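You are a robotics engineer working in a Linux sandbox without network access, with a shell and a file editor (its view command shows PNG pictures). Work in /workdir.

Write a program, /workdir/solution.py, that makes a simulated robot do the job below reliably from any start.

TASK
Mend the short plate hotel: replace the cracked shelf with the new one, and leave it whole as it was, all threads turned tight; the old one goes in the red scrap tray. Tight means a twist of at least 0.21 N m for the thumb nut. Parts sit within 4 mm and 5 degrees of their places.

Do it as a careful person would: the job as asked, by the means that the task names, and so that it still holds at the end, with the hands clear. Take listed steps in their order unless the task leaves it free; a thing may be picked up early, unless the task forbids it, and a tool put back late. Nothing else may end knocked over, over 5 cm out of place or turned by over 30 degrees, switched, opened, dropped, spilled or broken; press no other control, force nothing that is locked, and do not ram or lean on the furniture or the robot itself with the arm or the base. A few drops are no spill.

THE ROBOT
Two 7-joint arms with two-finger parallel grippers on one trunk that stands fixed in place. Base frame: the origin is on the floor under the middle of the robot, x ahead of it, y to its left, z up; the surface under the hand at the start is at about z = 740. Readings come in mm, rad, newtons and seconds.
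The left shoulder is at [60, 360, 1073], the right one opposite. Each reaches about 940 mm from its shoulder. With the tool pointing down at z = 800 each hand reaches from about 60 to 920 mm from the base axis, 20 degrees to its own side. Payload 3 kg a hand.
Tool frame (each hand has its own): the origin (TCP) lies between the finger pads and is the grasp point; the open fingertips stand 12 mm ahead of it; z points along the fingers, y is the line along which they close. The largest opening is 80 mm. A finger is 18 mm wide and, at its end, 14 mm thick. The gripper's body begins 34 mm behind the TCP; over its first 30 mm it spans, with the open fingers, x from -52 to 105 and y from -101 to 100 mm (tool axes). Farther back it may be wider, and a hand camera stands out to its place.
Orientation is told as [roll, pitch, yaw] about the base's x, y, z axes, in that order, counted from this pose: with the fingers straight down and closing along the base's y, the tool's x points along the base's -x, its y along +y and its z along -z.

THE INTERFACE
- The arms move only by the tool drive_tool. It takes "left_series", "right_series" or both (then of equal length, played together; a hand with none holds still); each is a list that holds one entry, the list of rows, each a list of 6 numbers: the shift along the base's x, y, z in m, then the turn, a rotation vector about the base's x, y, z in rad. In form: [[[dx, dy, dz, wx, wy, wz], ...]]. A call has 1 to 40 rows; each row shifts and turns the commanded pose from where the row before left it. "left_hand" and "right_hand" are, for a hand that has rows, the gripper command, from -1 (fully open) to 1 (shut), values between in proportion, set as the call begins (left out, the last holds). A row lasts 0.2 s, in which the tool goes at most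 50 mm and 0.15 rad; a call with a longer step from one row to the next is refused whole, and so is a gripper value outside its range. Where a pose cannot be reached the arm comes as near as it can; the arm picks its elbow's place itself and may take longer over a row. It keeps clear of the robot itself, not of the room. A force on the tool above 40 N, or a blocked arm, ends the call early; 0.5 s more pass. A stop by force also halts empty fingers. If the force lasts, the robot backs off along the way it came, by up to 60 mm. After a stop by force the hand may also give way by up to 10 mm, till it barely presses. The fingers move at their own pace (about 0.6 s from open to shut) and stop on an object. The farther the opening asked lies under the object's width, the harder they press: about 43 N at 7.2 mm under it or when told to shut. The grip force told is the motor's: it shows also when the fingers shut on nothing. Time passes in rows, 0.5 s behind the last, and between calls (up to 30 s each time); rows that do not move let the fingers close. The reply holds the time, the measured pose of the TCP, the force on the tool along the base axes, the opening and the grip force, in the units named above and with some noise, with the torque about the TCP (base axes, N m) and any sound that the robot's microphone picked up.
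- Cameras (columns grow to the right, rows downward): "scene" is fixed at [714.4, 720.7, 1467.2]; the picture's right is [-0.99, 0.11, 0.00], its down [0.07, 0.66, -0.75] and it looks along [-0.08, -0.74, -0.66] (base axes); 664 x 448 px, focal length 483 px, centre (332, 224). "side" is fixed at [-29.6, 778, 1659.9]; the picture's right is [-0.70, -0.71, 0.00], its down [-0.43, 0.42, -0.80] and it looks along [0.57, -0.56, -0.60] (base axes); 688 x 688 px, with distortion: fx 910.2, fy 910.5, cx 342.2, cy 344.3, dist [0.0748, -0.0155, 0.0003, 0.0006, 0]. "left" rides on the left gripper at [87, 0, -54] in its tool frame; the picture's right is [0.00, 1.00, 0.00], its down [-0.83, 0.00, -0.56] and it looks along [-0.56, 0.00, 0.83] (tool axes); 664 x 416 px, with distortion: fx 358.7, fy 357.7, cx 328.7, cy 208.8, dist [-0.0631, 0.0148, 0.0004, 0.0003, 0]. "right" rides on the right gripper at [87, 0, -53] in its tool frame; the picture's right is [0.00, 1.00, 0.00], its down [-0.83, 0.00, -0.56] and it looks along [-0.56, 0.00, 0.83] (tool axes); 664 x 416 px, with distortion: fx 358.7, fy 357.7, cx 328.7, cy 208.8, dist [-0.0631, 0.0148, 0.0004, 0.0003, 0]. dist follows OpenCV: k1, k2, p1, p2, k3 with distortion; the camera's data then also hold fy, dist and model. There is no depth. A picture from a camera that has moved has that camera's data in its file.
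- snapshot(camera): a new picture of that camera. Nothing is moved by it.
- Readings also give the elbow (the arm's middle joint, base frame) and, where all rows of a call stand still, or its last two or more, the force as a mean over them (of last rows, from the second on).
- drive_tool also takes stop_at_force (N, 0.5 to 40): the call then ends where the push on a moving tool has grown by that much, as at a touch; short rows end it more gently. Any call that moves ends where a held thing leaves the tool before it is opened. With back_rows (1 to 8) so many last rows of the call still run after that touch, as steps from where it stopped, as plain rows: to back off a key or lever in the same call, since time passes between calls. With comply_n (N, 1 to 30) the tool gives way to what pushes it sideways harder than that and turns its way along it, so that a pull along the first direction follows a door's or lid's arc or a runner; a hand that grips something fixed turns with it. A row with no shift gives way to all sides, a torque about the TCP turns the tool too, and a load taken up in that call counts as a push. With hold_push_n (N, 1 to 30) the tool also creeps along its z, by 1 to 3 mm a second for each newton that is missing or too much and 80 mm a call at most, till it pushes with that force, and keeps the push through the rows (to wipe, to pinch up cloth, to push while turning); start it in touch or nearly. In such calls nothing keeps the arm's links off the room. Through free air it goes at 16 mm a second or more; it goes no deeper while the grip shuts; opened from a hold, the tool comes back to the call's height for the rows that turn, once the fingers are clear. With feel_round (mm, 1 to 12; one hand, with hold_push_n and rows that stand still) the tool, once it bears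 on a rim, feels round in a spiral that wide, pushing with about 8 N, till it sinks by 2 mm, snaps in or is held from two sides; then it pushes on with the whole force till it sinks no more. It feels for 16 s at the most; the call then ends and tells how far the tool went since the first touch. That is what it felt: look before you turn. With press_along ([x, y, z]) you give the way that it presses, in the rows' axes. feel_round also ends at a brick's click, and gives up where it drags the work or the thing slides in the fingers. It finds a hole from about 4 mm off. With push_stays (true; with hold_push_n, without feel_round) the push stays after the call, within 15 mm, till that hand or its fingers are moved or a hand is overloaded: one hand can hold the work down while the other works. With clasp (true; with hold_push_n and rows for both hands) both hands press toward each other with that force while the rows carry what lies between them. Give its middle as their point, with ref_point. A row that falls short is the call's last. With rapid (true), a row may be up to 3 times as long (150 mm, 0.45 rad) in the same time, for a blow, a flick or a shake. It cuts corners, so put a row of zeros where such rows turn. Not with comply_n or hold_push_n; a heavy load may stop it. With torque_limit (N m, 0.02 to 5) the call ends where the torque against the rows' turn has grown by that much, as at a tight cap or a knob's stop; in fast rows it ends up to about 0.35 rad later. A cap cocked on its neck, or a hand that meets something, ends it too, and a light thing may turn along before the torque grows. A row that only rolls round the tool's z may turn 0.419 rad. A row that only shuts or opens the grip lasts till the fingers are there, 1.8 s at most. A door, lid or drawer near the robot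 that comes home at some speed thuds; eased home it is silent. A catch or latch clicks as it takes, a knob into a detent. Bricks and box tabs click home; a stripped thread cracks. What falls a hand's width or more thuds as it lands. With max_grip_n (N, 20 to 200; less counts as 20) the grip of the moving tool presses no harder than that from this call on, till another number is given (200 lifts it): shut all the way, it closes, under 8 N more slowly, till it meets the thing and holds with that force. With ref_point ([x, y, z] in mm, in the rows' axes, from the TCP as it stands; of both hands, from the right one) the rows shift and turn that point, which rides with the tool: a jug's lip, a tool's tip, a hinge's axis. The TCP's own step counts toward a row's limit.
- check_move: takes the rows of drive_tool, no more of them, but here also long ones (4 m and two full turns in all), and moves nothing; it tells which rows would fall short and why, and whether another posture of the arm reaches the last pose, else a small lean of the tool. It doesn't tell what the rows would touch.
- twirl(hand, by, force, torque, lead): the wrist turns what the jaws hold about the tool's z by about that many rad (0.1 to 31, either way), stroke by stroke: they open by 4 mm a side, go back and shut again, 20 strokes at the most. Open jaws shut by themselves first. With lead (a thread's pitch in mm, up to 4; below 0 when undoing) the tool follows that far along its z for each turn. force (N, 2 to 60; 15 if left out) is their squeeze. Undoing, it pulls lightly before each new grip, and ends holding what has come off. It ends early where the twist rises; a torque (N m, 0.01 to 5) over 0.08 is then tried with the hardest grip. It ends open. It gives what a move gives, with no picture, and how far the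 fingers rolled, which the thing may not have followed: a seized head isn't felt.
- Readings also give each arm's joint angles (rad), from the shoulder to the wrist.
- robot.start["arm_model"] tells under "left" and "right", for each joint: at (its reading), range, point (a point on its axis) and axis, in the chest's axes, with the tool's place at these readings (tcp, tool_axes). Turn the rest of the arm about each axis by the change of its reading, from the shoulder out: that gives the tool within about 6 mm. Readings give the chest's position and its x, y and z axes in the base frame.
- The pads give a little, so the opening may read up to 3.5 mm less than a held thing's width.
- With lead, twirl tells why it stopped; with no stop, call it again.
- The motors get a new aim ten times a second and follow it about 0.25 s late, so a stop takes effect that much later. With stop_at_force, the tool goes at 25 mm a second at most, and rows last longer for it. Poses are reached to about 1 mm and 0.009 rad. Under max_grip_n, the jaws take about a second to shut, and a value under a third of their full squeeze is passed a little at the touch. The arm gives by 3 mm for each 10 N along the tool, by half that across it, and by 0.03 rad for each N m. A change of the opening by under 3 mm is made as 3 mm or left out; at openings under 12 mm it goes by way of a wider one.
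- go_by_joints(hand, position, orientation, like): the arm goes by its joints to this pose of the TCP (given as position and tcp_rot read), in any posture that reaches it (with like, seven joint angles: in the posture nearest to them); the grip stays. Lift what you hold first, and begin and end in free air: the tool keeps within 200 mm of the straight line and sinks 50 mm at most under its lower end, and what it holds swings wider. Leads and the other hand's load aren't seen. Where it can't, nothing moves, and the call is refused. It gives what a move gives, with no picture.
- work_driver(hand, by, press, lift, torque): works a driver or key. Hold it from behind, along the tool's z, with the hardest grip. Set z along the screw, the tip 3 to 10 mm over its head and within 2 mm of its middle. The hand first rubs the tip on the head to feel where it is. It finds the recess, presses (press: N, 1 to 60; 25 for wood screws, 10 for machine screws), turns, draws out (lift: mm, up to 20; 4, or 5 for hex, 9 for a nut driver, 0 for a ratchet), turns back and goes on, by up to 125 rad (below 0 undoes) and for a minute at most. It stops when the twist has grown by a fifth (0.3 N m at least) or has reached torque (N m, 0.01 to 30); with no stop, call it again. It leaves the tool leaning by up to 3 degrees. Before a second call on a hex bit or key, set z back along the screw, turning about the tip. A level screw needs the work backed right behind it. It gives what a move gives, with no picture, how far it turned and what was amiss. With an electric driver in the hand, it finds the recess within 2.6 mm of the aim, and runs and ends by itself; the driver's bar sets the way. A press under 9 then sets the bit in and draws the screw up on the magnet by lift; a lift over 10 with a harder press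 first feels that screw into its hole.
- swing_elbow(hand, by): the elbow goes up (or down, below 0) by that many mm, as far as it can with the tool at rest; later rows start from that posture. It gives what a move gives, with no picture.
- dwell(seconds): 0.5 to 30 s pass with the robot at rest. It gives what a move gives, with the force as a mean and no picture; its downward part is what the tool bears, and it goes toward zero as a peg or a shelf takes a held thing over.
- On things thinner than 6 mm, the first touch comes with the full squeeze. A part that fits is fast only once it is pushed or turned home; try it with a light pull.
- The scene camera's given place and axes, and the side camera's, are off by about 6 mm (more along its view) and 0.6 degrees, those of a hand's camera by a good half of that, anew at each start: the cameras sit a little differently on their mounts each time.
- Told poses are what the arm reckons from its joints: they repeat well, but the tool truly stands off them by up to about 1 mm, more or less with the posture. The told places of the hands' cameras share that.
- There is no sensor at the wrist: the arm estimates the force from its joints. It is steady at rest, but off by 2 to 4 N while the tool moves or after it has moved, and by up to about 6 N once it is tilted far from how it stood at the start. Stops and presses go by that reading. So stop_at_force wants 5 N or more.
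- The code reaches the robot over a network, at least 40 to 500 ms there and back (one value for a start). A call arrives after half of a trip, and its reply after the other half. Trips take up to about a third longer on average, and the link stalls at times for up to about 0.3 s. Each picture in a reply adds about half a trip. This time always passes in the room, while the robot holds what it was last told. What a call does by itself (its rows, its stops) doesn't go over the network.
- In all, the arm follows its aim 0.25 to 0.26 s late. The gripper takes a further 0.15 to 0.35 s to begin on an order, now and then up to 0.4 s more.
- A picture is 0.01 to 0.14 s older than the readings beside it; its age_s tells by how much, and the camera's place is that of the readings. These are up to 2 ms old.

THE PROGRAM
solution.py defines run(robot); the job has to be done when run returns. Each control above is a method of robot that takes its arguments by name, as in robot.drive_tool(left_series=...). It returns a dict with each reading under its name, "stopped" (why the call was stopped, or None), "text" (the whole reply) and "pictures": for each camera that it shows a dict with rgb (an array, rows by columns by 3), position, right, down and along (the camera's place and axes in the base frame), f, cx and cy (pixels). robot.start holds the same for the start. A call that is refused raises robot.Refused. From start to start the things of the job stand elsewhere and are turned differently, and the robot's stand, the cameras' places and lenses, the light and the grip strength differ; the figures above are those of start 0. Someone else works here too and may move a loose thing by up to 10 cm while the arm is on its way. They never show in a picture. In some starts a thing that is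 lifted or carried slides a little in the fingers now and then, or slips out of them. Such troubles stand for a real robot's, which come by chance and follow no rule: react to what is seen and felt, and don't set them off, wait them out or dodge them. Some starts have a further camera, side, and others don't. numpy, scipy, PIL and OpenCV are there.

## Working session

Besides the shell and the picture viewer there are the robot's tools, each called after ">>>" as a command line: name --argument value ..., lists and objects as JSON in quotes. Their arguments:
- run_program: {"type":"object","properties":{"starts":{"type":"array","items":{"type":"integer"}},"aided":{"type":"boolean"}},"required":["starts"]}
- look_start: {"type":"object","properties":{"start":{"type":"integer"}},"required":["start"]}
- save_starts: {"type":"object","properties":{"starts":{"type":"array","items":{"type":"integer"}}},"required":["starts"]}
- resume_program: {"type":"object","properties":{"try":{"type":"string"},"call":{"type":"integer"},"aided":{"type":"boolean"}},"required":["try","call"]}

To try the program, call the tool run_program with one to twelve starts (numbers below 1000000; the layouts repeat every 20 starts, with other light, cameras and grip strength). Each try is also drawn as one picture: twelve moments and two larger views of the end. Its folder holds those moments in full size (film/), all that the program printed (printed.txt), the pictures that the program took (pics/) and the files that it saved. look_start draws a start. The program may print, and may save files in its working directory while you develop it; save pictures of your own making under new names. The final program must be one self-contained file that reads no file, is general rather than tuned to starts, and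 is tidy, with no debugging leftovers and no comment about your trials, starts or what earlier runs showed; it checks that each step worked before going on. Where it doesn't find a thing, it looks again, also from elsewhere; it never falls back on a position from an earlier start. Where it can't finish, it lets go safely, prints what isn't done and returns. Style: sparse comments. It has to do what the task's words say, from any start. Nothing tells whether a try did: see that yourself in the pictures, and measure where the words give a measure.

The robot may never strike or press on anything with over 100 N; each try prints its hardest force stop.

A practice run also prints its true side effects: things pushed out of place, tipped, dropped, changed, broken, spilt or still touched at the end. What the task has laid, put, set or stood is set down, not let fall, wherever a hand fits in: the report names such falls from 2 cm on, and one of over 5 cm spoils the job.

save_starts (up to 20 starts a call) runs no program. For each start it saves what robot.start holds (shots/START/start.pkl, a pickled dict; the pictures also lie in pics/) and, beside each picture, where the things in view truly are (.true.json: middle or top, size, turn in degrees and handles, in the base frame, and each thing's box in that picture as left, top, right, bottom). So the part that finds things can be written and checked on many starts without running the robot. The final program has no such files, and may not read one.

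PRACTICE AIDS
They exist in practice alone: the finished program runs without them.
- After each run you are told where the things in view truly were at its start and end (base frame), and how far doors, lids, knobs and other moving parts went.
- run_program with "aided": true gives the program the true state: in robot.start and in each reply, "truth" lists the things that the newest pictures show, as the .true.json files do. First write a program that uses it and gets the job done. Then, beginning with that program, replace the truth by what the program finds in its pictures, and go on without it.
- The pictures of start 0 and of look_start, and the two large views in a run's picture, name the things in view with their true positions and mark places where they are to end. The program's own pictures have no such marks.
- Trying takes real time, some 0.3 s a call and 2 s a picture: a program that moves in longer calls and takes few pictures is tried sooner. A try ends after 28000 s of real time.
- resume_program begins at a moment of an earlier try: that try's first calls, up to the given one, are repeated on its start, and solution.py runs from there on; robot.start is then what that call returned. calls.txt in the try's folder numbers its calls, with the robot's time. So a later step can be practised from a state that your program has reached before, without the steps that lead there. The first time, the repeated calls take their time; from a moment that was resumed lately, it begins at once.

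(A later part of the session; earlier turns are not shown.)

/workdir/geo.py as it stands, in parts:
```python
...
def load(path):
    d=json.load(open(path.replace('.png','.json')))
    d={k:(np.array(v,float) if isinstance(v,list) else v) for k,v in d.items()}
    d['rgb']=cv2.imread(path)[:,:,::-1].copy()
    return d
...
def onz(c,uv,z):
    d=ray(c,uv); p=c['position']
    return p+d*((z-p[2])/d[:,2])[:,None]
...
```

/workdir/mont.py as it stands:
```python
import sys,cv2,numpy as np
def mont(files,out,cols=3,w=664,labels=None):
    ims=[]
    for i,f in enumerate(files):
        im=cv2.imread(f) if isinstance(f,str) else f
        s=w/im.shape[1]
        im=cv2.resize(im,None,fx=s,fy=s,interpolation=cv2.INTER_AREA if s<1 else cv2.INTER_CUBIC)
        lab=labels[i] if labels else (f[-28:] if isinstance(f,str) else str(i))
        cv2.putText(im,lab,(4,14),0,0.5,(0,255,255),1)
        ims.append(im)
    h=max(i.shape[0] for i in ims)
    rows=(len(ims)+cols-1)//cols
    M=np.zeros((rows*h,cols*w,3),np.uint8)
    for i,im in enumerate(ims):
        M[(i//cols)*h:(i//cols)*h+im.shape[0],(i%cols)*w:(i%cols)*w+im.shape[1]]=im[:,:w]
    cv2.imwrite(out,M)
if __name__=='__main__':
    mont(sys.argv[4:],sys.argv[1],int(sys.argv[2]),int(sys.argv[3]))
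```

View /workdir/v/a.png

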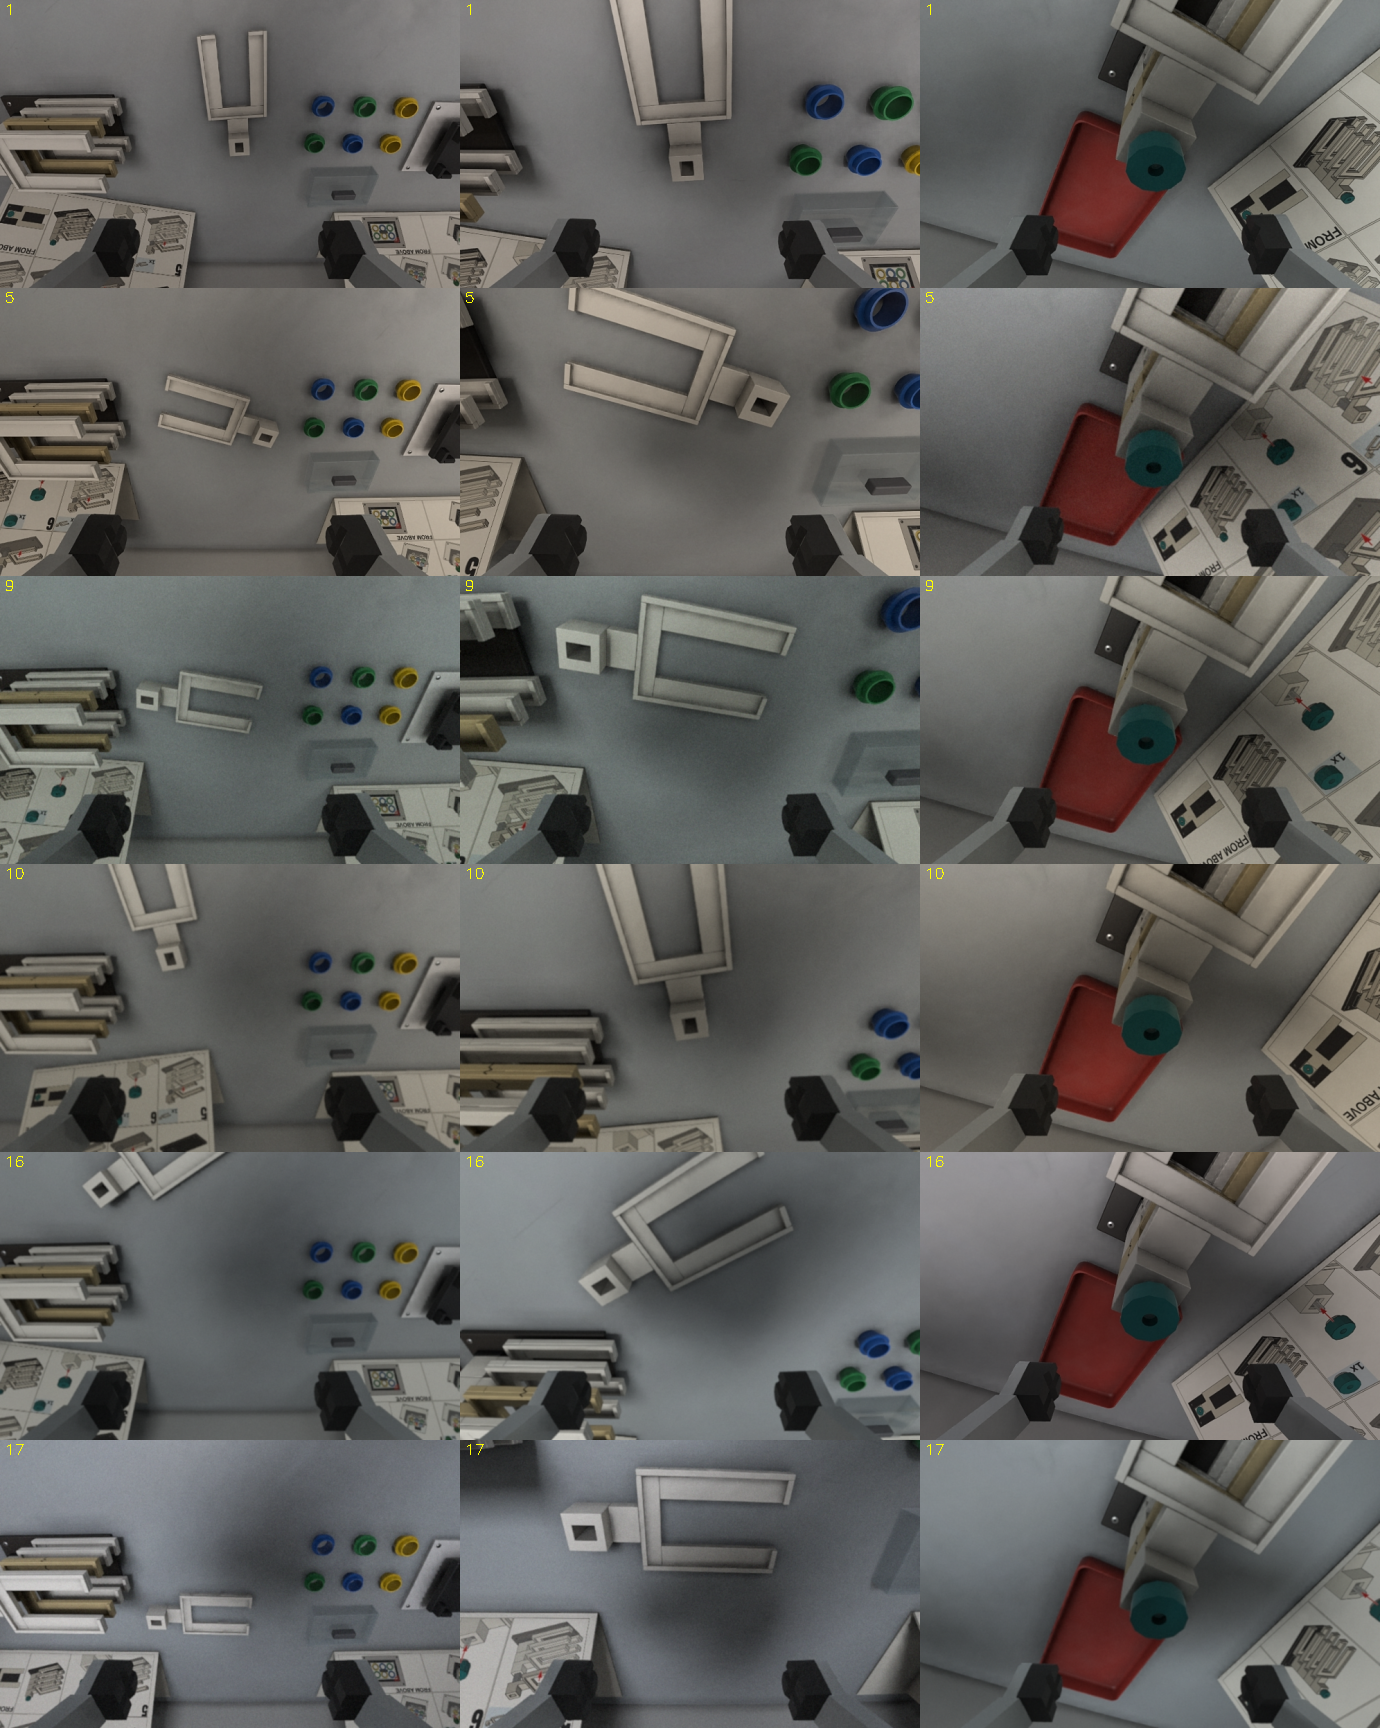

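```bash
cd /workdir; cat > vis.py <<'E'
import math

import cv2
import numpy as np

TABLE_Z = 740.0
UP = np.array([0.0, 0.0, 1.0])

# Shelf frame: origin under the middle of the hub, x toward the fork, z up.
D=dict(HUB=18.0,HUB_H=35.0,HOLE_X=10.4,HOLE_Y=7.4,NECK_Y=16.0,NECK_H=15.0,FORK_X0=48.0,FORK_X1=186.0,FORK_Y=51.0,RIM=4.0,RIM_H=15.0,BAR_X=66.0,GAP_Y=23.0,FLOOR_H=10.0,LIP=4.0)

def rot(vector):
    return cv2.Rodrigues(np.asarray(vector, float))[0]

def rotvec(matrix):
    return cv2.Rodrigues(np.ascontiguousarray(matrix))[0].ravel()

def frame(position=(0, 0, 0), rotation=np.eye(3)):
    pose = np.eye(4)
    pose[:3, :3], pose[:3, 3] = rotation, position
    return pose

def flat(x, y, z, heading):
    return frame((x, y, z), rot(UP * heading))

def apply(pose, points):
    return np.asarray(points, float) @ pose[:3, :3].T + pose[:3, 3]

def nudge(pose, step):
    return pose @ frame(step[:3], rot(step[3:]))

def heading_of(pose):
    return math.atan2(pose[1, 0], pose[0, 0])

def shelf_model(D,counts=None):
    globals().update(D)
    loops = [
        (HUB_H, 2.0, [(HUB, HUB), (-HUB, HUB), (-HUB, -HUB), (HUB, -HUB), (HUB, HUB)]),
        (HUB_H, 1.5, [(HOLE_X, HOLE_Y), (HOLE_X, -HOLE_Y), (-HOLE_X, -HOLE_Y), (-HOLE_X, HOLE_Y), (HOLE_X, HOLE_Y)]),
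        (FLOOR_H, 4.0, [(FORK_X1 - LIP, -GAP_Y), (BAR_X, -GAP_Y), (BAR_X, GAP_Y), (FORK_X1 - LIP, GAP_Y)]),
        (RIM_H, 5.0, [(FORK_X1 - LIP, -GAP_Y), (FORK_X1 - LIP, RIM - FORK_Y), (FORK_X0 + RIM, RIM - FORK_Y),
                      (FORK_X0 + RIM, FORK_Y - RIM), (FORK_X1 - LIP, FORK_Y - RIM), (FORK_X1 - LIP, GAP_Y)]),
        (RIM_H, 3.5, [(FORK_X1, GAP_Y), (FORK_X1, FORK_Y), (FORK_X0, FORK_Y), (FORK_X0, NECK_Y)]),
        (RIM_H, 3.5, [(FORK_X0, -NECK_Y), (FORK_X0, -FORK_Y), (FORK_X1, -FORK_Y), (FORK_X1, -GAP_Y)]),
        (NECK_H, 3.0, [(FORK_X0, NECK_Y), (HUB, NECK_Y)]),
        (NECK_H, 3.0, [(HUB, -NECK_Y), (FORK_X0, -NECK_Y)]),
    ]
    points, outward, cs = [], [], []
    for z, spacing, corners in loops:
        for a, b in zip(corners, corners[1:]):
            a, b = np.array([*a, z]), np.array([*b, z])
            length = np.linalg.norm(b - a)
            n=counts[len(cs)] if counts else int((length - 3) / spacing) + 1
            cs.append(n)
            for s in np.linspace(1.5, length - 1.5, n):
                points.append(a + (b - a) * s / length)
                outward.append(np.cross((b - a) / length, UP))
    boxes=[((-HUB,-HUB,0),(HUB,HUB,HUB_H)),((HUB,-NECK_Y,0),(FORK_X0,NECK_Y,NECK_H)),((FORK_X0,-FORK_Y,0),(FORK_X0+RIM,FORK_Y,RIM_H)),
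           ((FORK_X0,FORK_Y-RIM,0),(FORK_X1,FORK_Y,RIM_H)),((FORK_X0,-FORK_Y,0),(FORK_X1,RIM-FORK_Y,RIM_H))]
    return np.array(points), np.array(outward), boxes, cs

def hidden(eye, points, boxes):
    rays = eye - points
    rays = np.where(np.abs(rays) < 1e-9, 1e-9, rays)
    blocked = np.zeros(len(points), bool)
    for low, high in boxes:
        a, b = (np.array(low) + 0.05 - points) / rays, (np.array(high) - 0.05 - points) / rays
        enter, leave = np.minimum(a, b).max(1), np.maximum(a, b).min(1)
        blocked |= (enter < leave) & (leave > 0) & (enter < 1)
    return blocked

class View:
    def __init__(self, picture, mount=np.eye(4)):
        self.rgb = np.asarray(picture["rgb"])
        self.height, self.width = self.rgb.shape[:2]
        self.focal = np.array([picture["f"], picture.get("fy", picture["f"])])
        self.centre = np.array([picture["cx"], picture["cy"]])
        self.dist = np.array(picture.get("dist", np.zeros(5)), float)
        axes = np.array([picture["right"], picture["down"], picture["along"]], float).T
        self.told = frame(picture["position"], rot(rotvec(axes)))
        self.pose = self.told @ mount
        log = np.log(cv2.GaussianBlur(self.rgb.astype(np.float32), (0, 0), 0.7) + 10)
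        self.light = log.mean(2)
        self.warm = log[..., 0] - log[..., 2]
        self.teal = 0.5 * (log[..., 1] + log[..., 2]) - log[..., 0]

    def project(self, points):
        local = (points - self.pose[:3, 3]) @ self.pose[:3, :3]
        depth = np.maximum(local[..., 2], 1e-3)
        x, y = np.clip(local[..., 0] / depth, -3, 3), np.clip(local[..., 1] / depth, -3, 3)
        k1, k2, p1, p2, k3 = self.dist
        r2 = np.minimum(x * x + y * y, 1.6)
        gain = 1 + r2 * (k1 + r2 * (k2 + r2 * k3))
        u = x * gain + 2 * p1 * x * y + p2 * (r2 + 2 * x * x)
        v = y * gain + p1 * (r2 + 2 * y * y) + 2 * p2 * x * y
        return np.stack([u, v], -1) * self.focal + self.centre

    def inside(self, pixels, margin=3):
        return ((pixels > margin) & (pixels < np.array([self.width, self.height]) - 1 - margin)).all(-1)

def sample(image, pixels):
    grid = pixels.reshape(-1, pixels.shape[-2], 2).astype(np.float32)
    values = cv2.remap(image, grid[..., 0], grid[..., 1], cv2.INTER_LINEAR, borderMode=cv2.BORDER_REPLICATE)
    return values.reshape(pixels.shape[:-1] + image.shape[2:])

def outline(view,pose,points,outward):
    pixels=view.project(apply(pose,points))
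    along=view.project(apply(pose,points+np.cross(UP,outward)*0.5))-pixels
    normals=np.stack([-along[:,1],along[:,0]],1); normals/=np.linalg.norm(normals,axis=1,keepdims=True)+1e-9
    normals*=np.sign(((view.project(apply(pose,points+outward*0.5))-pixels)*normals).sum(1))[:,None]
    return pixels,normals

def edge_hits(view,pixels,normals,reach):
    offsets=np.arange(-reach-1.5,reach+1.6,0.5)
    tangents=normals[:,::-1]*(1,-1)
    grid=pixels[:,None,None]+normals[:,None,None]*offsets[None,:,None,None]+tangents[:,None,None]*np.array([-2,0,2])[None,None,:,None]
    prof=sample(view.light+0.5*view.warm,grid).mean(2)
    g=prof[:,:-4]-prof[:,4:]; off=offsets[2:-2]
    peak=(g[:,1:-1]>=g[:,:-2])&(g[:,1:-1]>g[:,2:])
    val=np.where(peak,np.sqrt(np.maximum(g[:,1:-1],0))*np.exp(-0.5*(off[1:-1]/reach)**2),0)
    i=val.argmax(1)+1; r=np.arange(len(g))
    a,b,c=g[r,i-1],g[r,i],g[r,i+1]
    d=off[i]+0.25*(a-c)/np.minimum(a-2*b+c,-1e-6)
    ok=val.max(1)>0
    return np.where(ok,d,0),np.where(ok,b,0)

def draw(view,pose,points,sc=2,col=(0,0,255),im=None):
    if im is None: im=cv2.resize(view.rgb[:,:,::-1],None,fx=sc,fy=sc,interpolation=cv2.INTER_CUBIC)
    for u,v in view.project(apply(pose,points)):
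        if 0<u<view.width and 0<v<view.height: cv2.circle(im,(int((u+.5)*sc*16-8),int((v+.5)*sc*16-8)),14,col,-1,cv2.LINE_AA,4)
    return im
E
cat > dims.py <<'E'
from vis import *
import vis
from geo import load
from mont import mont
from scipy.optimize import least_squares
h=math.pi/2
V=[('runs/005_start0/pics/085_right.png',flat(505,-105,740,h)),('runs/004_start0/pics/039_right.png',flat(675,-105,864.5,h)),('runs/004_start0/pics/052_right.png',flat(675,-105,928,h)),
('runs/004_start0/pics/037_right.png',flat(675,-105,864.5,h)),('runs/005_start0/pics/108_right.png',flat(506,-105,740,h))]
b=flat(735+84*math.cos(math.radians(100)),245+84*math.sin(math.radians(100)),740,math.radians(-80))
V+=[(f'runs/002_start0/pics/{n}_left.png',b) for n in('023','026','028','030','033')]
views=[View(load(f)) for f,_ in V]; poses=[p for _,p in V]
D=dict(vis.D); P,O,B,cs=shelf_model(D)
def vis_mask(v,p,P,B):
    return ~hidden(apply(np.linalg.inv(p),v.pose[:3,3]),P,B)&v.inside(v.project(apply(p,P)))
for k,(v,p) in enumerate(zip(views,poses)):
    m=vis_mask(v,p,P,B); px,n=outline(v,p,P[m],O[m]); F=cv2.GaussianBlur(v.light+0.5*v.warm,(0,0),1.2)
    best=None
    for dx in np.arange(-7,7.1,1):
      for dy in np.arange(-7,7.1,1):
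        for dz in (-4,-2,0,2,4):
          q=nudge(p,[dx,dy,dz,0,0,0]); px=v.project(apply(q,P[m]))
          s=np.tanh((sample(F,(px-n*1.5)[None])-sample(F,(px+n*1.5)[None]))/0.1).mean()
          if best is None or s>best[0]: best=(s,q,dx,dy,dz)
    poses[k]=best[1]; print(k,best[0],best[2:])
names=[k for k in D if k not in('HUB_H','FORK_Y')]
for it,reach in enumerate([5,4,3,3,2,2,2]):
    hits=[]
    for v,p in zip(views,poses):
        m=vis_mask(v,p,P,B); px,n=outline(v,p,P[m],O[m]); d,s=edge_hits(v,px,n,reach)
        hits.append((m,px+n*d[:,None],n,np.clip((s-0.015)/0.08,0,1)))
    def res(x):
        DD=dict(D); DD.update(zip(names,x[:len(names)])); PP=shelf_model(DD,cs)[0] if it>1 else P
        r=[(x[:len(names)]-[vis.D[k] for k in names])*0.05]
        for k,(v,p,(m,t,n,w)) in enumerate(zip(views,poses,hits)):
            q=nudge(p,x[len(names)+6*k:len(names)+6*k+6]*[1,1,1,.01,.01,.01]); r.append(((v.project(apply(q,PP[m]))-t)*n).sum(1)*w)
        return np.concatenate(r)
    s=least_squares(res,np.r_[[D[k] for k in names],np.zeros(6*len(V))],loss='cauchy',f_scale=0.6,max_nfev=12)
    D.update(zip(names,s.x[:len(names)])); P,O,B,_=shelf_model(D,cs)
    poses=[nudge(p,s.x[len(names)+6*k:len(names)+6*k+6]*[1,1,1,.01,.01,.01]) for k,p in enumerate(poses)]
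    print(reach,np.median(np.abs(s.fun)).round(2),{k:round(float(v),1) for k,v in D.items()}) if it in(2,6) else 0
for p in poses: print(p[:3,3].round(1),np.degrees(rotvec(p[:3,:3]@rot(-UP*heading_of(p)))).round(2),round(math.degrees(heading_of(p)),2))
mont([draw(views[k],poses[k],P[hits[k][0]]) for k in (0,7)],'v/a.png',1,1200)
E
time python3 dims.py
```

```text
0 0.82244676 (np.float64(4.0), np.float64(2.0), -4)
1 0.78331125 (np.float64(3.0), np.float64(1.0), -4)
2 0.5917724 (np.float64(3.0), np.float64(2.0), -4)
3 0.4531187 (np.float64(-2.0), np.float64(5.0), -4)
4 0.9030871 (np.float64(4.0), np.float64(2.0), -2)
5 0.91510725 (np.float64(-4.0), np.float64(2.0), -4)
6 0.7182813 (np.float64(-4.0), np.float64(1.0), -4)
7 0.8013839 (np.float64(-4.0), np.float64(2.0), -4)
8 0.8016811 (np.float64(1.0), np.float64(2.0), -4)
9 0.8036489 (np.float64(-4.0), np.float64(-2.0), -4)
3 0.17 {'HUB': 18.0, 'HUB_H': 35.0, 'HOLE_X': 10.2, 'HOLE_Y': 7.2, 'NECK_Y': 17.1, 'NECK_H': 17.5, 'FORK_X0': 46.1, 'FORK_X1': 186.6, 'FORK_Y': 51.0, 'RIM': 5.1, 'RIM_H': 12.9, 'BAR_X': 66.4, 'GAP_Y': 23.9, 'FLOOR_H': 7.8, 'LIP': 5.7}
2 0.2 {'HUB': 18.0, 'HUB_H': 35.0, 'HOLE_X': 10.2, 'HOLE_Y': 7.2, 'NECK_Y': 18.1, 'NECK_H': 13.6, 'FORK_X0': 46.1, 'FORK_X1': 186.8, 'FORK_Y': 51.0, 'RIM': 5.2, 'RIM_H': 12.6, 'BAR_X': 66.3, 'GAP_Y': 24.0, 'FLOOR_H': 7.6, 'LIP': 5.8}
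[ 503.4 -100.7  738.4] [0.75 0.1  0.  ] 90.04
[ 673.3 -101.8  863.6] [-0.85  0.14 -0.  ] 90.12
[ 673.5 -101.9  927.2] [-0.44 -0.07  0.  ] 90.02
[ 671.  -106.6  862.3] [-1.74 -2.16  0.03] 89.32
[502.9 -99.3 736.9] [0.73 0.31 0.  ] 90.02
[721.8 331.1 738. ] [ 0.59 -0.48 -0.  ] -79.67
[721.2 330.7 737.5] [ 0.59 -0.39 -0.  ] -79.67
[721.3 330.5 738.4] [ 0.51 -0.38 -0.  ] -79.69
[722.3 327.  737.6] [ 0.01 -0.55  0.  ] -79.7
[717.6 330.4 737.3] [0.01 0.37 0.  ] -79.69
real	0m26.264s
user	0m30.953s
sys	0m0.148s
```

View /workdir/v/a.png

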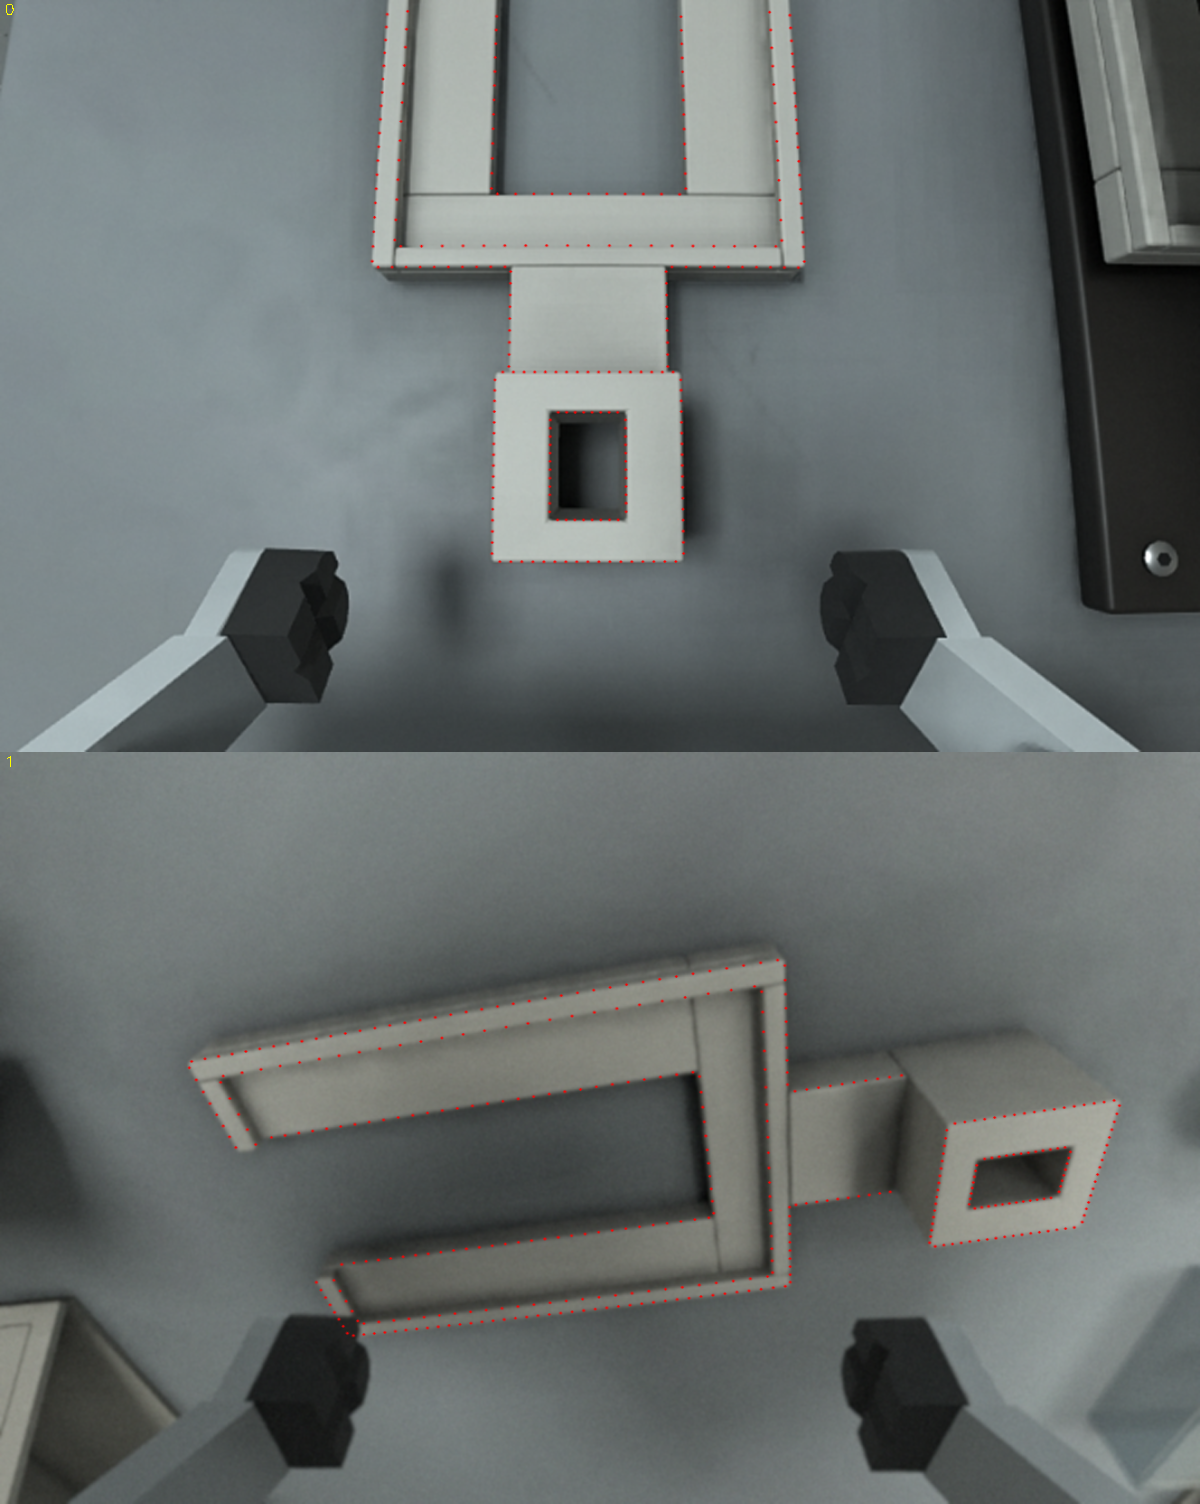

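```bash
cd /workdir; mkdir -p old; mv vis.py old/vis0.py; cat > vis.py <<'E'
"""Mends the short plate hotel: nut off, top shelf aside, cracked shelf to scrap, new shelf on, all back."""
import math

import cv2
import numpy as np
from scipy.optimize import least_squares
from scipy.spatial.transform import Rotation

# Lengths are in mm. A shelf's frame lies under the middle of its hub, x toward the fork, z up.
TABLE_Z = 740.0
HUB, HUB_H = 18.0, 35.0
HOLE_X, HOLE_Y = 10.25, 7.25
NECK_H = 14.0
FORK_X0, FORK_X1, FORK_Y = 46.0, 186.0, 51.0
RIM, RIM_H = 5.0, 13.0
BAR_X, GAP_Y, FLOOR_H = 66.0, 24.0, 8.0
SHELF_MIDDLE = np.array([84.0, 0.0, 0.0])
NUT_R, NUT_H, NUT_COLLAR, NUT_BORE = 15.8, 19.0, 4.0, 4.1
TOP_SHELF_Z = TABLE_Z + 20.0 + 3 * HUB_H
STUD_ABOVE_HUB = 12.0
PITCH = 1.25
TRAY_SIZE, TRAY_H, TRAY_FLOOR = (250.0, 150.0), 30.0, 4.0
UP = np.array([0.0, 0.0, 1.0])
PALE, TEAL = 0, 1


# ---------------------------------------------------------------- geometry

def rot(vector):
    return Rotation.from_rotvec(vector).as_matrix()


def rotvec(matrix):
    return Rotation.from_matrix(matrix).as_rotvec()


def frame(position=(0, 0, 0), rotation=np.eye(3)):
    pose = np.eye(4)
    pose[:3, :3], pose[:3, 3] = rotation, position
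    return pose


def flat(position, heading=0.0):
    return frame(position, rot(UP * heading))


def inverse(pose):
    return np.linalg.inv(pose)


def apply(pose, points):
    return np.asarray(points, float) @ pose[:3, :3].T + pose[:3, 3]


def nudge(pose, step):
    return pose @ frame(step[:3], rot(step[3:]))


def shifted(pose, offset):
    return frame(offset) @ pose


def difference(pose, other):
    relative = inverse(pose) @ other
    return np.r_[relative[:3, 3], rotvec(relative[:3, :3])]


def heading_of(pose):
    return math.atan2(pose[1, 0], pose[0, 0])


def tilt_of(pose):
    return math.acos(np.clip(pose[2, 2], -1, 1))


def levelled(pose, z):
    return flat((pose[0, 3], pose[1, 3], z), heading_of(pose))


def wrap(angle):
    return (angle + math.pi) % math.tau - math.pi


def distance(pose, other):
    return np.linalg.norm(pose[:3, 3] - other[:3, 3])


def patch(low, high, spacing=6.0):
    xs, ys = (np.linspace(a, b, int((b - a) / spacing) + 2) for a, b in zip(low, high))
    return np.array([(x, y, 0.0) for x in xs for y in ys])


def hidden(eye, points, boxes):
    """Which points the boxes, each (pose, low corner, high corner), hide from the eye."""
    blocked = np.zeros(len(points), bool)
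    for pose, low, high in boxes:
        back = inverse(pose)
        local = apply(back, points)
        rays = apply(back, eye) - local
        rays[np.abs(rays) < 1e-9] = 1e-9
        a, b = (np.add(low, 0.05) - local) / rays, (np.add(high, -0.05) - local) / rays
        enter, leave = np.minimum(a, b).max(1), np.maximum(a, b).min(1)
        blocked |= (enter < leave) & (leave > 0) & (enter < 1)
    return blocked


# ---------------------------------------------------------------- pictures

def sample(image, pixels):
    grid = pixels.reshape(len(pixels), -1, 2).astype(np.float32)
    values = cv2.remap(image, grid[..., 0], grid[..., 1], cv2.INTER_LINEAR, borderMode=cv2.BORDER_REPLICATE)
    return values.reshape(pixels.shape[:-1] + image.shape[2:])


def blur(image, sigma):
    return cv2.GaussianBlur(image, (0, 0), sigma)


class View:
    """A picture with its camera. Colours are kept as log ratios, which shading hardly changes."""

    def __init__(self, picture, mount=np.eye(4), boxes=()):
        self.rgb = np.asarray(picture["rgb"])
        self.size = np.array(self.rgb.shape[1::-1])
        self.focal = np.array([picture["f"], picture.get("fy", picture["f"])])
        self.centre = np.array([picture["cx"], picture["cy"]]) - 0.5
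        self.dist = np.array(picture.get("dist", np.zeros(5)), float)
        axes = np.array([picture["right"], picture["down"], picture["along"]], float).T
        self.told = frame(picture["position"], rot(rotvec(axes)))
        self.pose = self.told @ mount
        self.boxes = list(boxes)
        red, green, blue = cv2.split(np.log(blur(self.rgb.astype(np.float32), 0.7) + 10))
        self.light = (red + green + blue) / 3
        self.warm = red - blue
        self.teal = (green + blue) / 2 - red
        self.features = np.dstack([self.light + 0.5 * self.warm, self.teal])

    @property
    def eye(self):
        return self.pose[:3, 3]

    def project(self, points):
        local = (points - self.eye) @ self.pose[:3, :3]
        depth = np.maximum(local[..., 2], 1e-3)
        x, y = np.clip(local[..., 0] / depth, -3, 3), np.clip(local[..., 1] / depth, -3, 3)
        k1, k2, p1, p2, k3 = self.dist
        r2 = np.minimum(x * x + y * y, 1.6)
        gain = 1 + r2 * (k1 + r2 * (k2 + r2 * k3))
        u = x * gain + 2 * p1 * x * y + p2 * (r2 + 2 * x * x)
        v = y * gain + p1 * (r2 + 2 * y * y) + 2 * p2 * x * y
        return np.stack([u, v], -1) * self.focal + self.centre

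    def at_height(self, pixels, z):
        plain = (np.asarray(pixels, float).reshape(-1, 1, 2) - self.centre) / self.focal
        plain = cv2.undistortPoints(plain, np.eye(3), self.dist).reshape(-1, 2)
        rays = np.c_[plain, np.ones(len(plain))] @ self.pose[:3, :3].T
        return self.eye + rays * ((z - self.eye[2]) / np.minimum(rays[:, 2], -0.05))[:, None]

    def shows(self, points, boxes=(), margin=3):
        pixels = self.project(points)
        inside = ((pixels > margin) & (pixels < self.size - 1 - margin)).all(-1)
        return inside & ~hidden(self.eye, points, self.boxes + list(boxes))

    def blobs(self, mask, least):
        mask = cv2.morphologyEx(mask.astype(np.uint8), cv2.MORPH_OPEN, np.ones((3, 3), np.uint8))
        contours = cv2.findContours(mask, cv2.RETR_EXTERNAL, cv2.CHAIN_APPROX_NONE)[0]
        hulls = [cv2.convexHull(c).reshape(-1, 2) for c in contours if cv2.contourArea(c) >= least]
        return sorted(hulls, key=cv2.contourArea, reverse=True)


class Plan:
    """A view's picture laid out on a level plane around a point."""
    CELL = 2.0

    def __init__(self, view, z, around, half=400):
        self.corner = np.array(around[:2], float) - half
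        steps = np.arange(0, 2 * half, self.CELL)
        x, y = np.meshgrid(self.corner[0] + steps, self.corner[1] + steps)
        self.points = np.dstack([x, y, np.full_like(x, z)])
        self.pixels = view.project(self.points)
        self.seen = view.shows(self.points.reshape(-1, 3)).reshape(x.shape)

    def cells(self, points):
        return (points[..., :2] - self.corner) / self.CELL


# ---------------------------------------------------------------- fitting known shapes to edges

def shelf_outline():
    inner, lip = FORK_Y - RIM, FORK_X1 - RIM
    chains = [
        (HUB_H, 2.0, [(HUB, HUB), (-HUB, HUB), (-HUB, -HUB), (HUB, -HUB), (HUB, HUB)]),
        (HUB_H, 1.5, [(HOLE_X, HOLE_Y), (HOLE_X, -HOLE_Y), (-HOLE_X, -HOLE_Y), (-HOLE_X, HOLE_Y), (HOLE_X, HOLE_Y)]),
        (FLOOR_H, 4.0, [(lip, -GAP_Y), (BAR_X, -GAP_Y), (BAR_X, GAP_Y), (lip, GAP_Y)]),
        (RIM_H, 6.0, [(lip, -GAP_Y), (lip, -inner), (FORK_X0 + RIM, -inner), (FORK_X0 + RIM, inner),
                      (lip, inner), (lip, GAP_Y)]),
        (RIM_H, 3.5, [(FORK_X1, GAP_Y), (FORK_X1, FORK_Y), (FORK_X0, FORK_Y), (FORK_X0, HUB)]),
        (RIM_H, 3.5, [(FORK_X0, -HUB), (FORK_X0, -FORK_Y), (FORK_X1, -FORK_Y), (FORK_X1, -GAP_Y)]),
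        (NECK_H, 3.0, [(FORK_X0, HUB), (HUB, HUB)]),
        (NECK_H, 3.0, [(HUB, -HUB), (FORK_X0, -HUB)]),
    ]
    rows = []
    for z, spacing, corners in chains:
        for a, b in zip(corners, corners[1:]):
            a, b = np.array([*a, z]), np.array([*b, z])
            length = np.linalg.norm(b - a)
            way = (b - a) / length
            for s in np.linspace(1.5, length - 1.5, int((length - 3) / spacing) + 1):
                rows.append([*(a + way * s), *np.cross(way, UP), PALE])
    return np.array(rows)


# A shape gives rows of (point, direction across the edge toward its weaker side, feature) and its solid boxes.
SHELF_EDGES = shelf_outline()
SHELF_BOXES = [((-HUB, -HUB, 0), (HUB, HUB, HUB_H)), ((HUB, -HUB, 0), (FORK_X0, HUB, NECK_H)),
               ((FORK_X0, -FORK_Y, 0), (FORK_X0 + RIM, FORK_Y, RIM_H)),
               ((FORK_X0, FORK_Y - RIM, 0), (FORK_X1, FORK_Y, RIM_H)),
               ((FORK_X0, -FORK_Y, 0), (FORK_X1, RIM - FORK_Y, RIM_H))]


def shelf_shape(eye):
    return SHELF_EDGES, SHELF_BOXES


def nut_shape(eye):
    rows = []
    for i, angle in enumerate(np.linspace(0, math.tau, 60, endpoint=False)):
        out = np.array([math.cos(angle), math.sin(angle), 0.0])
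        facing = out @ (eye - out * NUT_R) / np.linalg.norm(eye)
        if facing < 0.02:
            rows.append([*(out * NUT_R + UP * NUT_H), *out, TEAL])
        else:
            rows.append([*(out * NUT_R + UP * NUT_COLLAR), *out, TEAL])
            if facing > 0.15:
                rows.append([*(out * NUT_R + UP * NUT_H), *out, PALE])
        if i % 3 == 0:
            rows.append([*(out * NUT_BORE + UP * NUT_H), *-out, PALE])
    return np.array(rows), []


def hotel_shape(eye):
    nut = nut_shape(eye - UP * HUB_H)[0]
    nut[:, 2] += HUB_H
    cover = (np.eye(4), (-NUT_R, -NUT_R, HUB_H + NUT_COLLAR), (NUT_R, NUT_R, HUB_H + NUT_H))
    return np.vstack([SHELF_EDGES[~hidden(eye, SHELF_EDGES[:, :3], [cover])], nut]), SHELF_BOXES


def visible_edges(view, shape, pose):
    edges, boxes = shape(apply(inverse(pose), view.eye))
    edges = edges[view.shows(apply(pose, edges[:, :3]), [(pose, *box) for box in boxes])]
    points, outward = edges[:, :3], edges[:, 3:6]
    pixels = view.project(apply(pose, points))
    along = view.project(apply(pose, points + 0.3 * np.cross(UP, outward))) - pixels
    normals = along[:, ::-1] * (1, -1) / (np.linalg.norm(along, axis=1, keepdims=True) + 1e-9)
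    normals *= np.sign(((view.project(apply(pose, points + 0.3 * outward)) - pixels) * normals).sum(1))[:, None]
    return points, pixels, normals, edges[:, 6] == TEAL


def edge_hits(view, pixels, normals, teal, reach):
    """Offset along each normal to the likeliest falling edge, and that edge's weight."""
    offsets = np.arange(-reach - 1.5, reach + 1.6, 0.5)
    aside = (normals[:, ::-1] * (1, -1))[:, None, None] * np.array([-2, 0, 2])[:, None]
    grid = pixels[:, None, None] + normals[:, None, None] * offsets[:, None, None] + aside
    values = sample(view.features, grid).mean(2)
    profile = np.where(teal[:, None], values[..., TEAL], values[..., PALE])
    fall = profile[:, :-4] - profile[:, 4:]
    before, middle, after, offsets = fall[:, :-2], fall[:, 1:-1], fall[:, 2:], offsets[3:-3]
    merit = np.sqrt(np.maximum(middle, 0)) * np.exp(-0.5 * (offsets / reach) ** 2)
    merit *= (middle >= before) & (middle > after)
    best = np.arange(len(merit)), merit.argmax(1)
    a, b, c = before[best], middle[best], after[best]
    offset = offsets[best[1]] + np.clip(0.25 * (a - c) / np.minimum(a - 2 * b + c, -1e-6), -0.3, 0.3)
    return offset, np.clip((b - 0.015) / 0.04, 0, 1) * (merit[best] > 0)


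def refine(view, shape, pose, guess, spread):
    """Pulls the pose onto the edges. Returns it with the share and the number of edge points that match."""
    steps = np.diag([0.05] * 3 + [0.0005] * 3)
    for reach in (5, 4, 3, 2.5, 2, 2):
        points, pixels, normals, teal = visible_edges(view, shape, pose)
        if len(points) < 25:
            return pose, 0.0, 0.0
        offset, weight = edge_hits(view, pixels, normals, teal, reach)
        slope = np.array([((view.project(apply(nudge(pose, s), points)) - pixels) * normals).sum(1) / s.sum()
                          for s in steps]).T
        prior, drift, step = 1 / np.square(spread), difference(guess, pose), np.zeros(6)
        for scale in (reach, reach / 2, reach / 4):
            robust = weight / (1 + ((offset - slope @ step) / scale) ** 2)
            step = np.linalg.solve(slope.T * robust @ slope + np.diag(prior), slope.T @ (robust * offset) - prior * drift)
        pose = nudge(pose, step)
    matched = (weight * np.exp(-0.5 * ((offset - slope @ step) / 0.9) ** 2)).sum()
    return pose, matched / len(points), matched


def fit(view, shape, guess, spread, tries=2500, keep=5):
    """The best pose within about the spread (3 shifts, 3 turns, in the thing's axes) and its share of matches."""
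    points, _, normals, teal = (part[::2] for part in visible_edges(view, shape, guess))
    if len(points) < 12:
        return guess, 0.0
    steps = np.random.default_rng(0).uniform(-1.5, 1.5, (tries, 6)) * spread
    steps[0] = 0
    moved = points @ rot(steps[:, 3:]).transpose(0, 2, 1) + steps[:, None, :3]
    pixels = view.project(apply(guess, moved))
    soft = blur(view.features, 2.0)
    fall = sample(soft, pixels - 3 * normals) - sample(soft, pixels + 3 * normals)
    score = np.tanh(np.where(teal, fall[..., TEAL], fall[..., PALE]) / 0.12).mean(1)
    seeds = [0, *np.argsort(-score)[:keep]]
    results = [refine(view, shape, nudge(guess, steps[i]), guess, spread) for i in seeds]
    return max(results, key=lambda result: result[1] * result[2])[:2]


def calibrate(sightings):
    """From (told camera pose, thing in the camera's frame): the camera's true seat and the thing's pose."""
    start = sightings[0][0] @ sightings[0][1]
    hub_top = frame(UP * HUB_H)

    def residuals(x):
        mount, thing = nudge(np.eye(4), x[:6]), nudge(start, x[6:])
        errors = [difference(thing @ hub_top, told @ mount @ seen @ hub_top) / ([0.4] * 3 + [0.005] * 3)
                  for told, seen in sightings]
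        return np.concatenate([*errors, x[:6] / ([3.0] * 3 + [0.006] * 3)])

    result = least_squares(residuals, np.zeros(12), x_scale=([1.0] * 3 + [0.01] * 3) * 2, loss="soft_l1")
    return nudge(np.eye(4), result.x[:6]), nudge(start, result.x[6:]), np.abs(result.fun[:-6]).max()


# ---------------------------------------------------------------- finding things

ON_TABLE = np.array([4.0, 4.0, 3.0, 0.01, 0.01, 0.05])


def teal_spots(view, z):
    """Places where a teal blob would have the nut's size if its middle stood at that height."""
    spots = []
    for hull in view.blobs(view.teal > np.median(view.teal) + 0.3, 30):
        (u, v), radius = cv2.minEnclosingCircle(hull)
        spot = view.at_height((u, v), z)[0]
        depth = (spot - view.eye) @ view.pose[:3, 2]
        if 0.65 < radius * depth / view.focal[0] / NUT_R < 1.6:
            spots.append(spot)
    return spots


def find_hotel(view):
    """The top shelf's pose, with the share of matches. The leaflet's drawn nuts have no shelf under them."""
    best = None, 0.0
    soft = blur(view.features[..., PALE], 1.5)
    for spot in teal_spots(view, TOP_SHELF_Z + HUB_H + 12):
        guesses = [flat((spot[0], spot[1], TOP_SHELF_Z), h) for h in np.arange(0, math.tau, 0.04)]
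        scores = []
        for guess in guesses:
            _, pixels, normals, _ = visible_edges(view, shelf_shape, guess)
            scores.append(len(pixels) and np.tanh((sample(soft, pixels - 2 * normals) -
                                                   sample(soft, pixels + 2 * normals)) / 0.12).sum())
        found = fit(view, hotel_shape, guesses[int(np.argmax(scores))], np.array([5, 5, 6, 0.015, 0.015, 0.06]), 1000, 3)
        if found[1] > best[1]:
            best = found
    return best


def find_shelves(view, around, z=TABLE_Z):
    """Shelves that lie flat at that height, as (pose, share of matches), the best first."""
    plan = Plan(view, z + 11, around)
    image = blur(sample(view.features[..., PALE], plan.pixels), 1.0)
    slopes = [cv2.Sobel(image, cv2.CV_32F, *order, scale=0.25) for order in ((1, 0), (0, 1))]
    gain = plan.seen / np.sqrt(slopes[0] ** 2 + slopes[1] ** 2 + 0.06 ** 2)
    slopes = [(slope * gain).astype(np.float32) for slope in slopes]
    edges = SHELF_EDGES[SHELF_EDGES[:, 2] < HUB_H]
    score, headings, half = np.zeros_like(image), np.zeros_like(image), 60
    for heading in np.arange(0, math.tau, math.radians(4)):
        turn = rot(UP * heading)
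        cells = np.rint((edges[:, :3] - SHELF_MIDDLE) @ turn.T / plan.CELL).astype(int) + half
        total = 0
        for slope, outward in zip(slopes, (edges[:, 3:6] @ turn.T).T):
            kernel = np.zeros((2 * half + 1, 2 * half + 1), np.float32)
            np.add.at(kernel, (cells[:, 1], cells[:, 0]), -outward / len(edges))
            total = total + cv2.filter2D(slope, -1, kernel, borderType=cv2.BORDER_CONSTANT)
        headings[total > score] = heading
        score = np.maximum(score, total)
    found = []
    for _ in range(6):
        _, peak, _, (column, row) = cv2.minMaxLoc(score)
        if peak < 0.12:
            break
        cv2.circle(score, (column, row), 15, 0, -1)
        guess = flat((*plan.points[row, column, :2], z), headings[row, column]) @ frame(-SHELF_MIDDLE)
        pose, share = fit(view, shelf_shape, guess, ON_TABLE, 600, 2)
        if share > 0.55 and view.shows(apply(pose, SHELF_EDGES[:, :3])).mean() > 0.4:
            if not any(distance(pose, other) < 20 for other, _ in found):
                found.append((pose, share))
    return sorted(found, key=lambda item: -item[1])


def warmth(view, points):
    points = points[view.shows(points)]
    return np.median(sample(view.warm, view.project(points))) if len(points) else np.nan


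def is_yellowed(view, pose):
    deck = np.vstack([patch((70, y), (175, y + 12)) for y in (-40, 28)]) + UP * FLOOR_H
    return warmth(view, apply(pose, deck)) > np.median(view.warm) + 0.38


def find_tray(view):
    """The pose of the tray's floor, x along its length."""
    for hull in view.blobs(-view.teal > np.median(-view.teal) + 0.4, 600)[:2]:
        outlines = [view.at_height(hull, TABLE_Z + h)[:, :2].astype(np.float32) for h in (4, TRAY_H)]
        area, common = cv2.intersectConvexConvex(*map(cv2.convexHull, outlines))
        if area <= 0:
            continue
        middle, sides, angle = cv2.minAreaRect(common)
        if np.abs(np.subtract(sorted(sides, reverse=True), TRAY_SIZE)).max() < 14:
            return flat((*middle, TABLE_Z + TRAY_FLOOR), math.radians(angle + 90 * (sides[0] < sides[1])))
    return None


class Room:
    """How far each place on the table is from anything but bare, seen table."""

    def __init__(self, views, around, without=()):
        bare = False
        for view in views:
            self.plan = plan = Plan(view, TABLE_Z, around, 500)
            soft = blur(view.features, 1.6)
            slope = np.hypot(*(cv2.Sobel(soft, cv2.CV_32F, *order, scale=0.125) for order in ((1, 0), (0, 1)))).max(2)
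            tint = np.abs(soft[..., TEAL] - np.median(view.teal))
            bare = bare | plan.seen & (sample(slope, plan.pixels) < 0.018) & (sample(tint, plan.pixels) < 0.25)
        bare = bare.astype(np.uint8)
        for points in without:
            for view in views:
                shadow = np.vstack([points, view.at_height(view.project(points + UP * HUB_H), TABLE_Z)])
                hull = cv2.convexHull(np.rint(plan.cells(shadow)).astype(np.int32))
                cv2.fillConvexPoly(bare, hull, 1)
                cv2.polylines(bare, [hull], True, 1, 10)
        count, labels, stats, _ = cv2.connectedComponentsWithStats(1 - bare)
        bare[(stats[:, cv2.CC_STAT_AREA] < 12)[labels]] = 1
        self.free = cv2.distanceTransform(np.pad(bare, 1), cv2.DIST_L2, 5)[1:-1, 1:-1] * plan.CELL

    def clearance(self, points):
        return float(sample(self.free, self.plan.cells(points)).min())
E
cat > tv.py <<'E'
import glob,json,time,sys
from vis import *
from geo import load
from mont import mont
np.set_printoptions(precision=1,suppress=True,linewidth=170)
def draw(view,shape,pose,sc=1,col=(0,0,255),im=None):
    if im is None: im=cv2.resize(view.rgb[:,:,::-1],None,fx=sc,fy=sc,interpolation=cv2.INTER_CUBIC)
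    for u,v in visible_edges(view,shape,pose)[1]:
        cv2.circle(im,(int((u+.5)*sc*16-8),int((v+.5)*sc*16-8)),12,col,-1,cv2.LINE_AA,4)
    return im
def true(s):
    T={}
    for f in glob.glob(f'shots/{s%20}/pics/*.true.json'):
        for t in json.load(open(f))['things']: T[t['name']]=t
    n=T['thumb nut']['centre']; t=T['new shelf']
    return flat((n[0],n[1],865),math.pi/2), flat((*t['centre'][:2],740),math.radians(t['yaw']+180))@frame(-SHELF_MIDDLE)
def err(a,b):
    d=difference(a,b); return np.r_[d[:3],np.degrees(d[3:])]
E
cat > t1.py <<'E'
from tv import *
for s in range(20):
    H,N=true(s); out=[]
    for c in ('right','left','scene','side'):
        v=View(load(f'shots/{s}/pics/000_{c}.png')); t=time.time()
        p,q=find_hotel(v)
        out.append(f"{c[:2]} "+('-' if p is None else f'{q:.2f}/{distance(p,H):.0f}/{err(H,p)[5]:.0f}'))
        if c in('left','scene'):
            f=find_shelves(v,H[:3,3]+[0,250,0]); out.append('['+' '.join(f'{q:.2f}/{distance(p,N):.0f}' for p,q in f)+']')
    print(s,*out,round(time.time()-t,1))
E
time python3 t1.py
```

```text
0 ri 0.76/6/-0 le 0.13/483/5 [0.92/7 0.58/225] sc 0.81/25/0 [0.96/20 0.62/215 0.55/47] si 0.68/5/0 1.0
1 ri 0.75/2/-0 le 0.68/5/-0 [0.98/7 0.60/225] sc 0.66/10/0 [0.96/13 0.58/226] si 0.81/11/0 0.8
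2 ri 0.70/5/-0 le 0.76/5/-0 [0.96/4 0.66/229] sc 0.61/13/1 [0.92/5 0.64/227] si 0.74/6/-0 0.5
3 ri 0.67/5/0 le 0.87/4/0 [0.98/4] sc 0.80/14/1 [0.94/10 0.61/222 0.55/38] si 0.55/10/-0 1.5
4 ri 0.77/6/0 le 0.14/495/43 [0.99/6 0.56/235] sc 0.61/28/0 [0.82/18] si 0.80/4/0 0.6
5 ri 0.68/8/-0 le 0.25/460/162 [0.98/8 0.62/233] sc 0.62/34/-1 [0.77/29] si 0.68/7/-0 0.7
6 ri 0.81/1/-0 le 0.15/477/-56 [] sc 0.63/6/0 [0.88/4] si 0.81/9/0 0.7
7 ri 0.76/7/1 le 0.27/473/3 [0.97/10 0.79/37 0.58/224 0.56/24] sc 0.72/11/1 [0.90/8] si 0.82/8/-0 1.1
8 ri 0.74/11/0 le 0.81/8/-0 [0.98/7 0.59/232] sc 0.74/15/0 [0.98/10 0.60/229] si 0.70/10/0 1.3
9 ri 0.75/6/0 le 0.80/4/0 [0.95/4 0.59/230] sc 0.69/16/-0 [0.96/13 0.61/241] si 0.72/1/-0 0.7
10 ri 0.76/3/-0 le 0.19/484/6 [] sc 0.78/10/-1 [0.83/12] si 0.79/11/-0 0.6
11 ri 0.79/4/-0 le 0.85/7/-1 [] sc 0.54/16/3 [0.93/12 0.56/234] si 0.75/6/0 0.6
12 ri 0.73/7/-0 le 0.78/3/-0 [0.97/3 0.91/254 0.90/231] sc 0.72/13/-0 [0.92/13 0.55/242] si 0.69/26/-0 1.1
13 ri 0.82/7/-0 le 0.13/481/-88 [0.85/8 0.57/229] sc 0.75/13/-0 [0.96/9 0.59/233] si 0.79/9/0 0.7
14 ri 0.76/4/-0 le 0.73/4/-0 [0.92/3 0.57/234] sc 0.52/32/2 [0.82/27] si 0.82/6/0 0.7
15 ri 0.71/7/0 le 0.16/486/38 [0.96/5 0.89/228 0.88/251 0.59/198] sc 0.73/15/1 [0.90/9 0.59/31 0.57/230] si 0.69/11/0 0.7
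16 ri 0.79/4/-0 le 0.21/462/-3 [] sc 0.61/26/-0 [0.90/21 0.56/213] si 0.82/6/-0 0.7
17 ri 0.70/7/-0 le 0.12/480/-86 [0.94/2 0.58/232] sc 0.63/12/0 [0.93/5 0.58/233] si 0.80/5/0 0.7
18 ri 0.71/6/-0 le 0.17/422/0 [] sc 0.56/12/3 [0.92/6 0.55/235] si 0.60/10/-0 1.4
19 ri 0.78/6/0 le 0.83/2/0 [0.97/4 0.59/228] sc 0.76/7/0 [0.97/6 0.59/226] si 0.77/7/0 0.7
real	1m48.363s
user	1m50.218s
sys	0m1.644s
```

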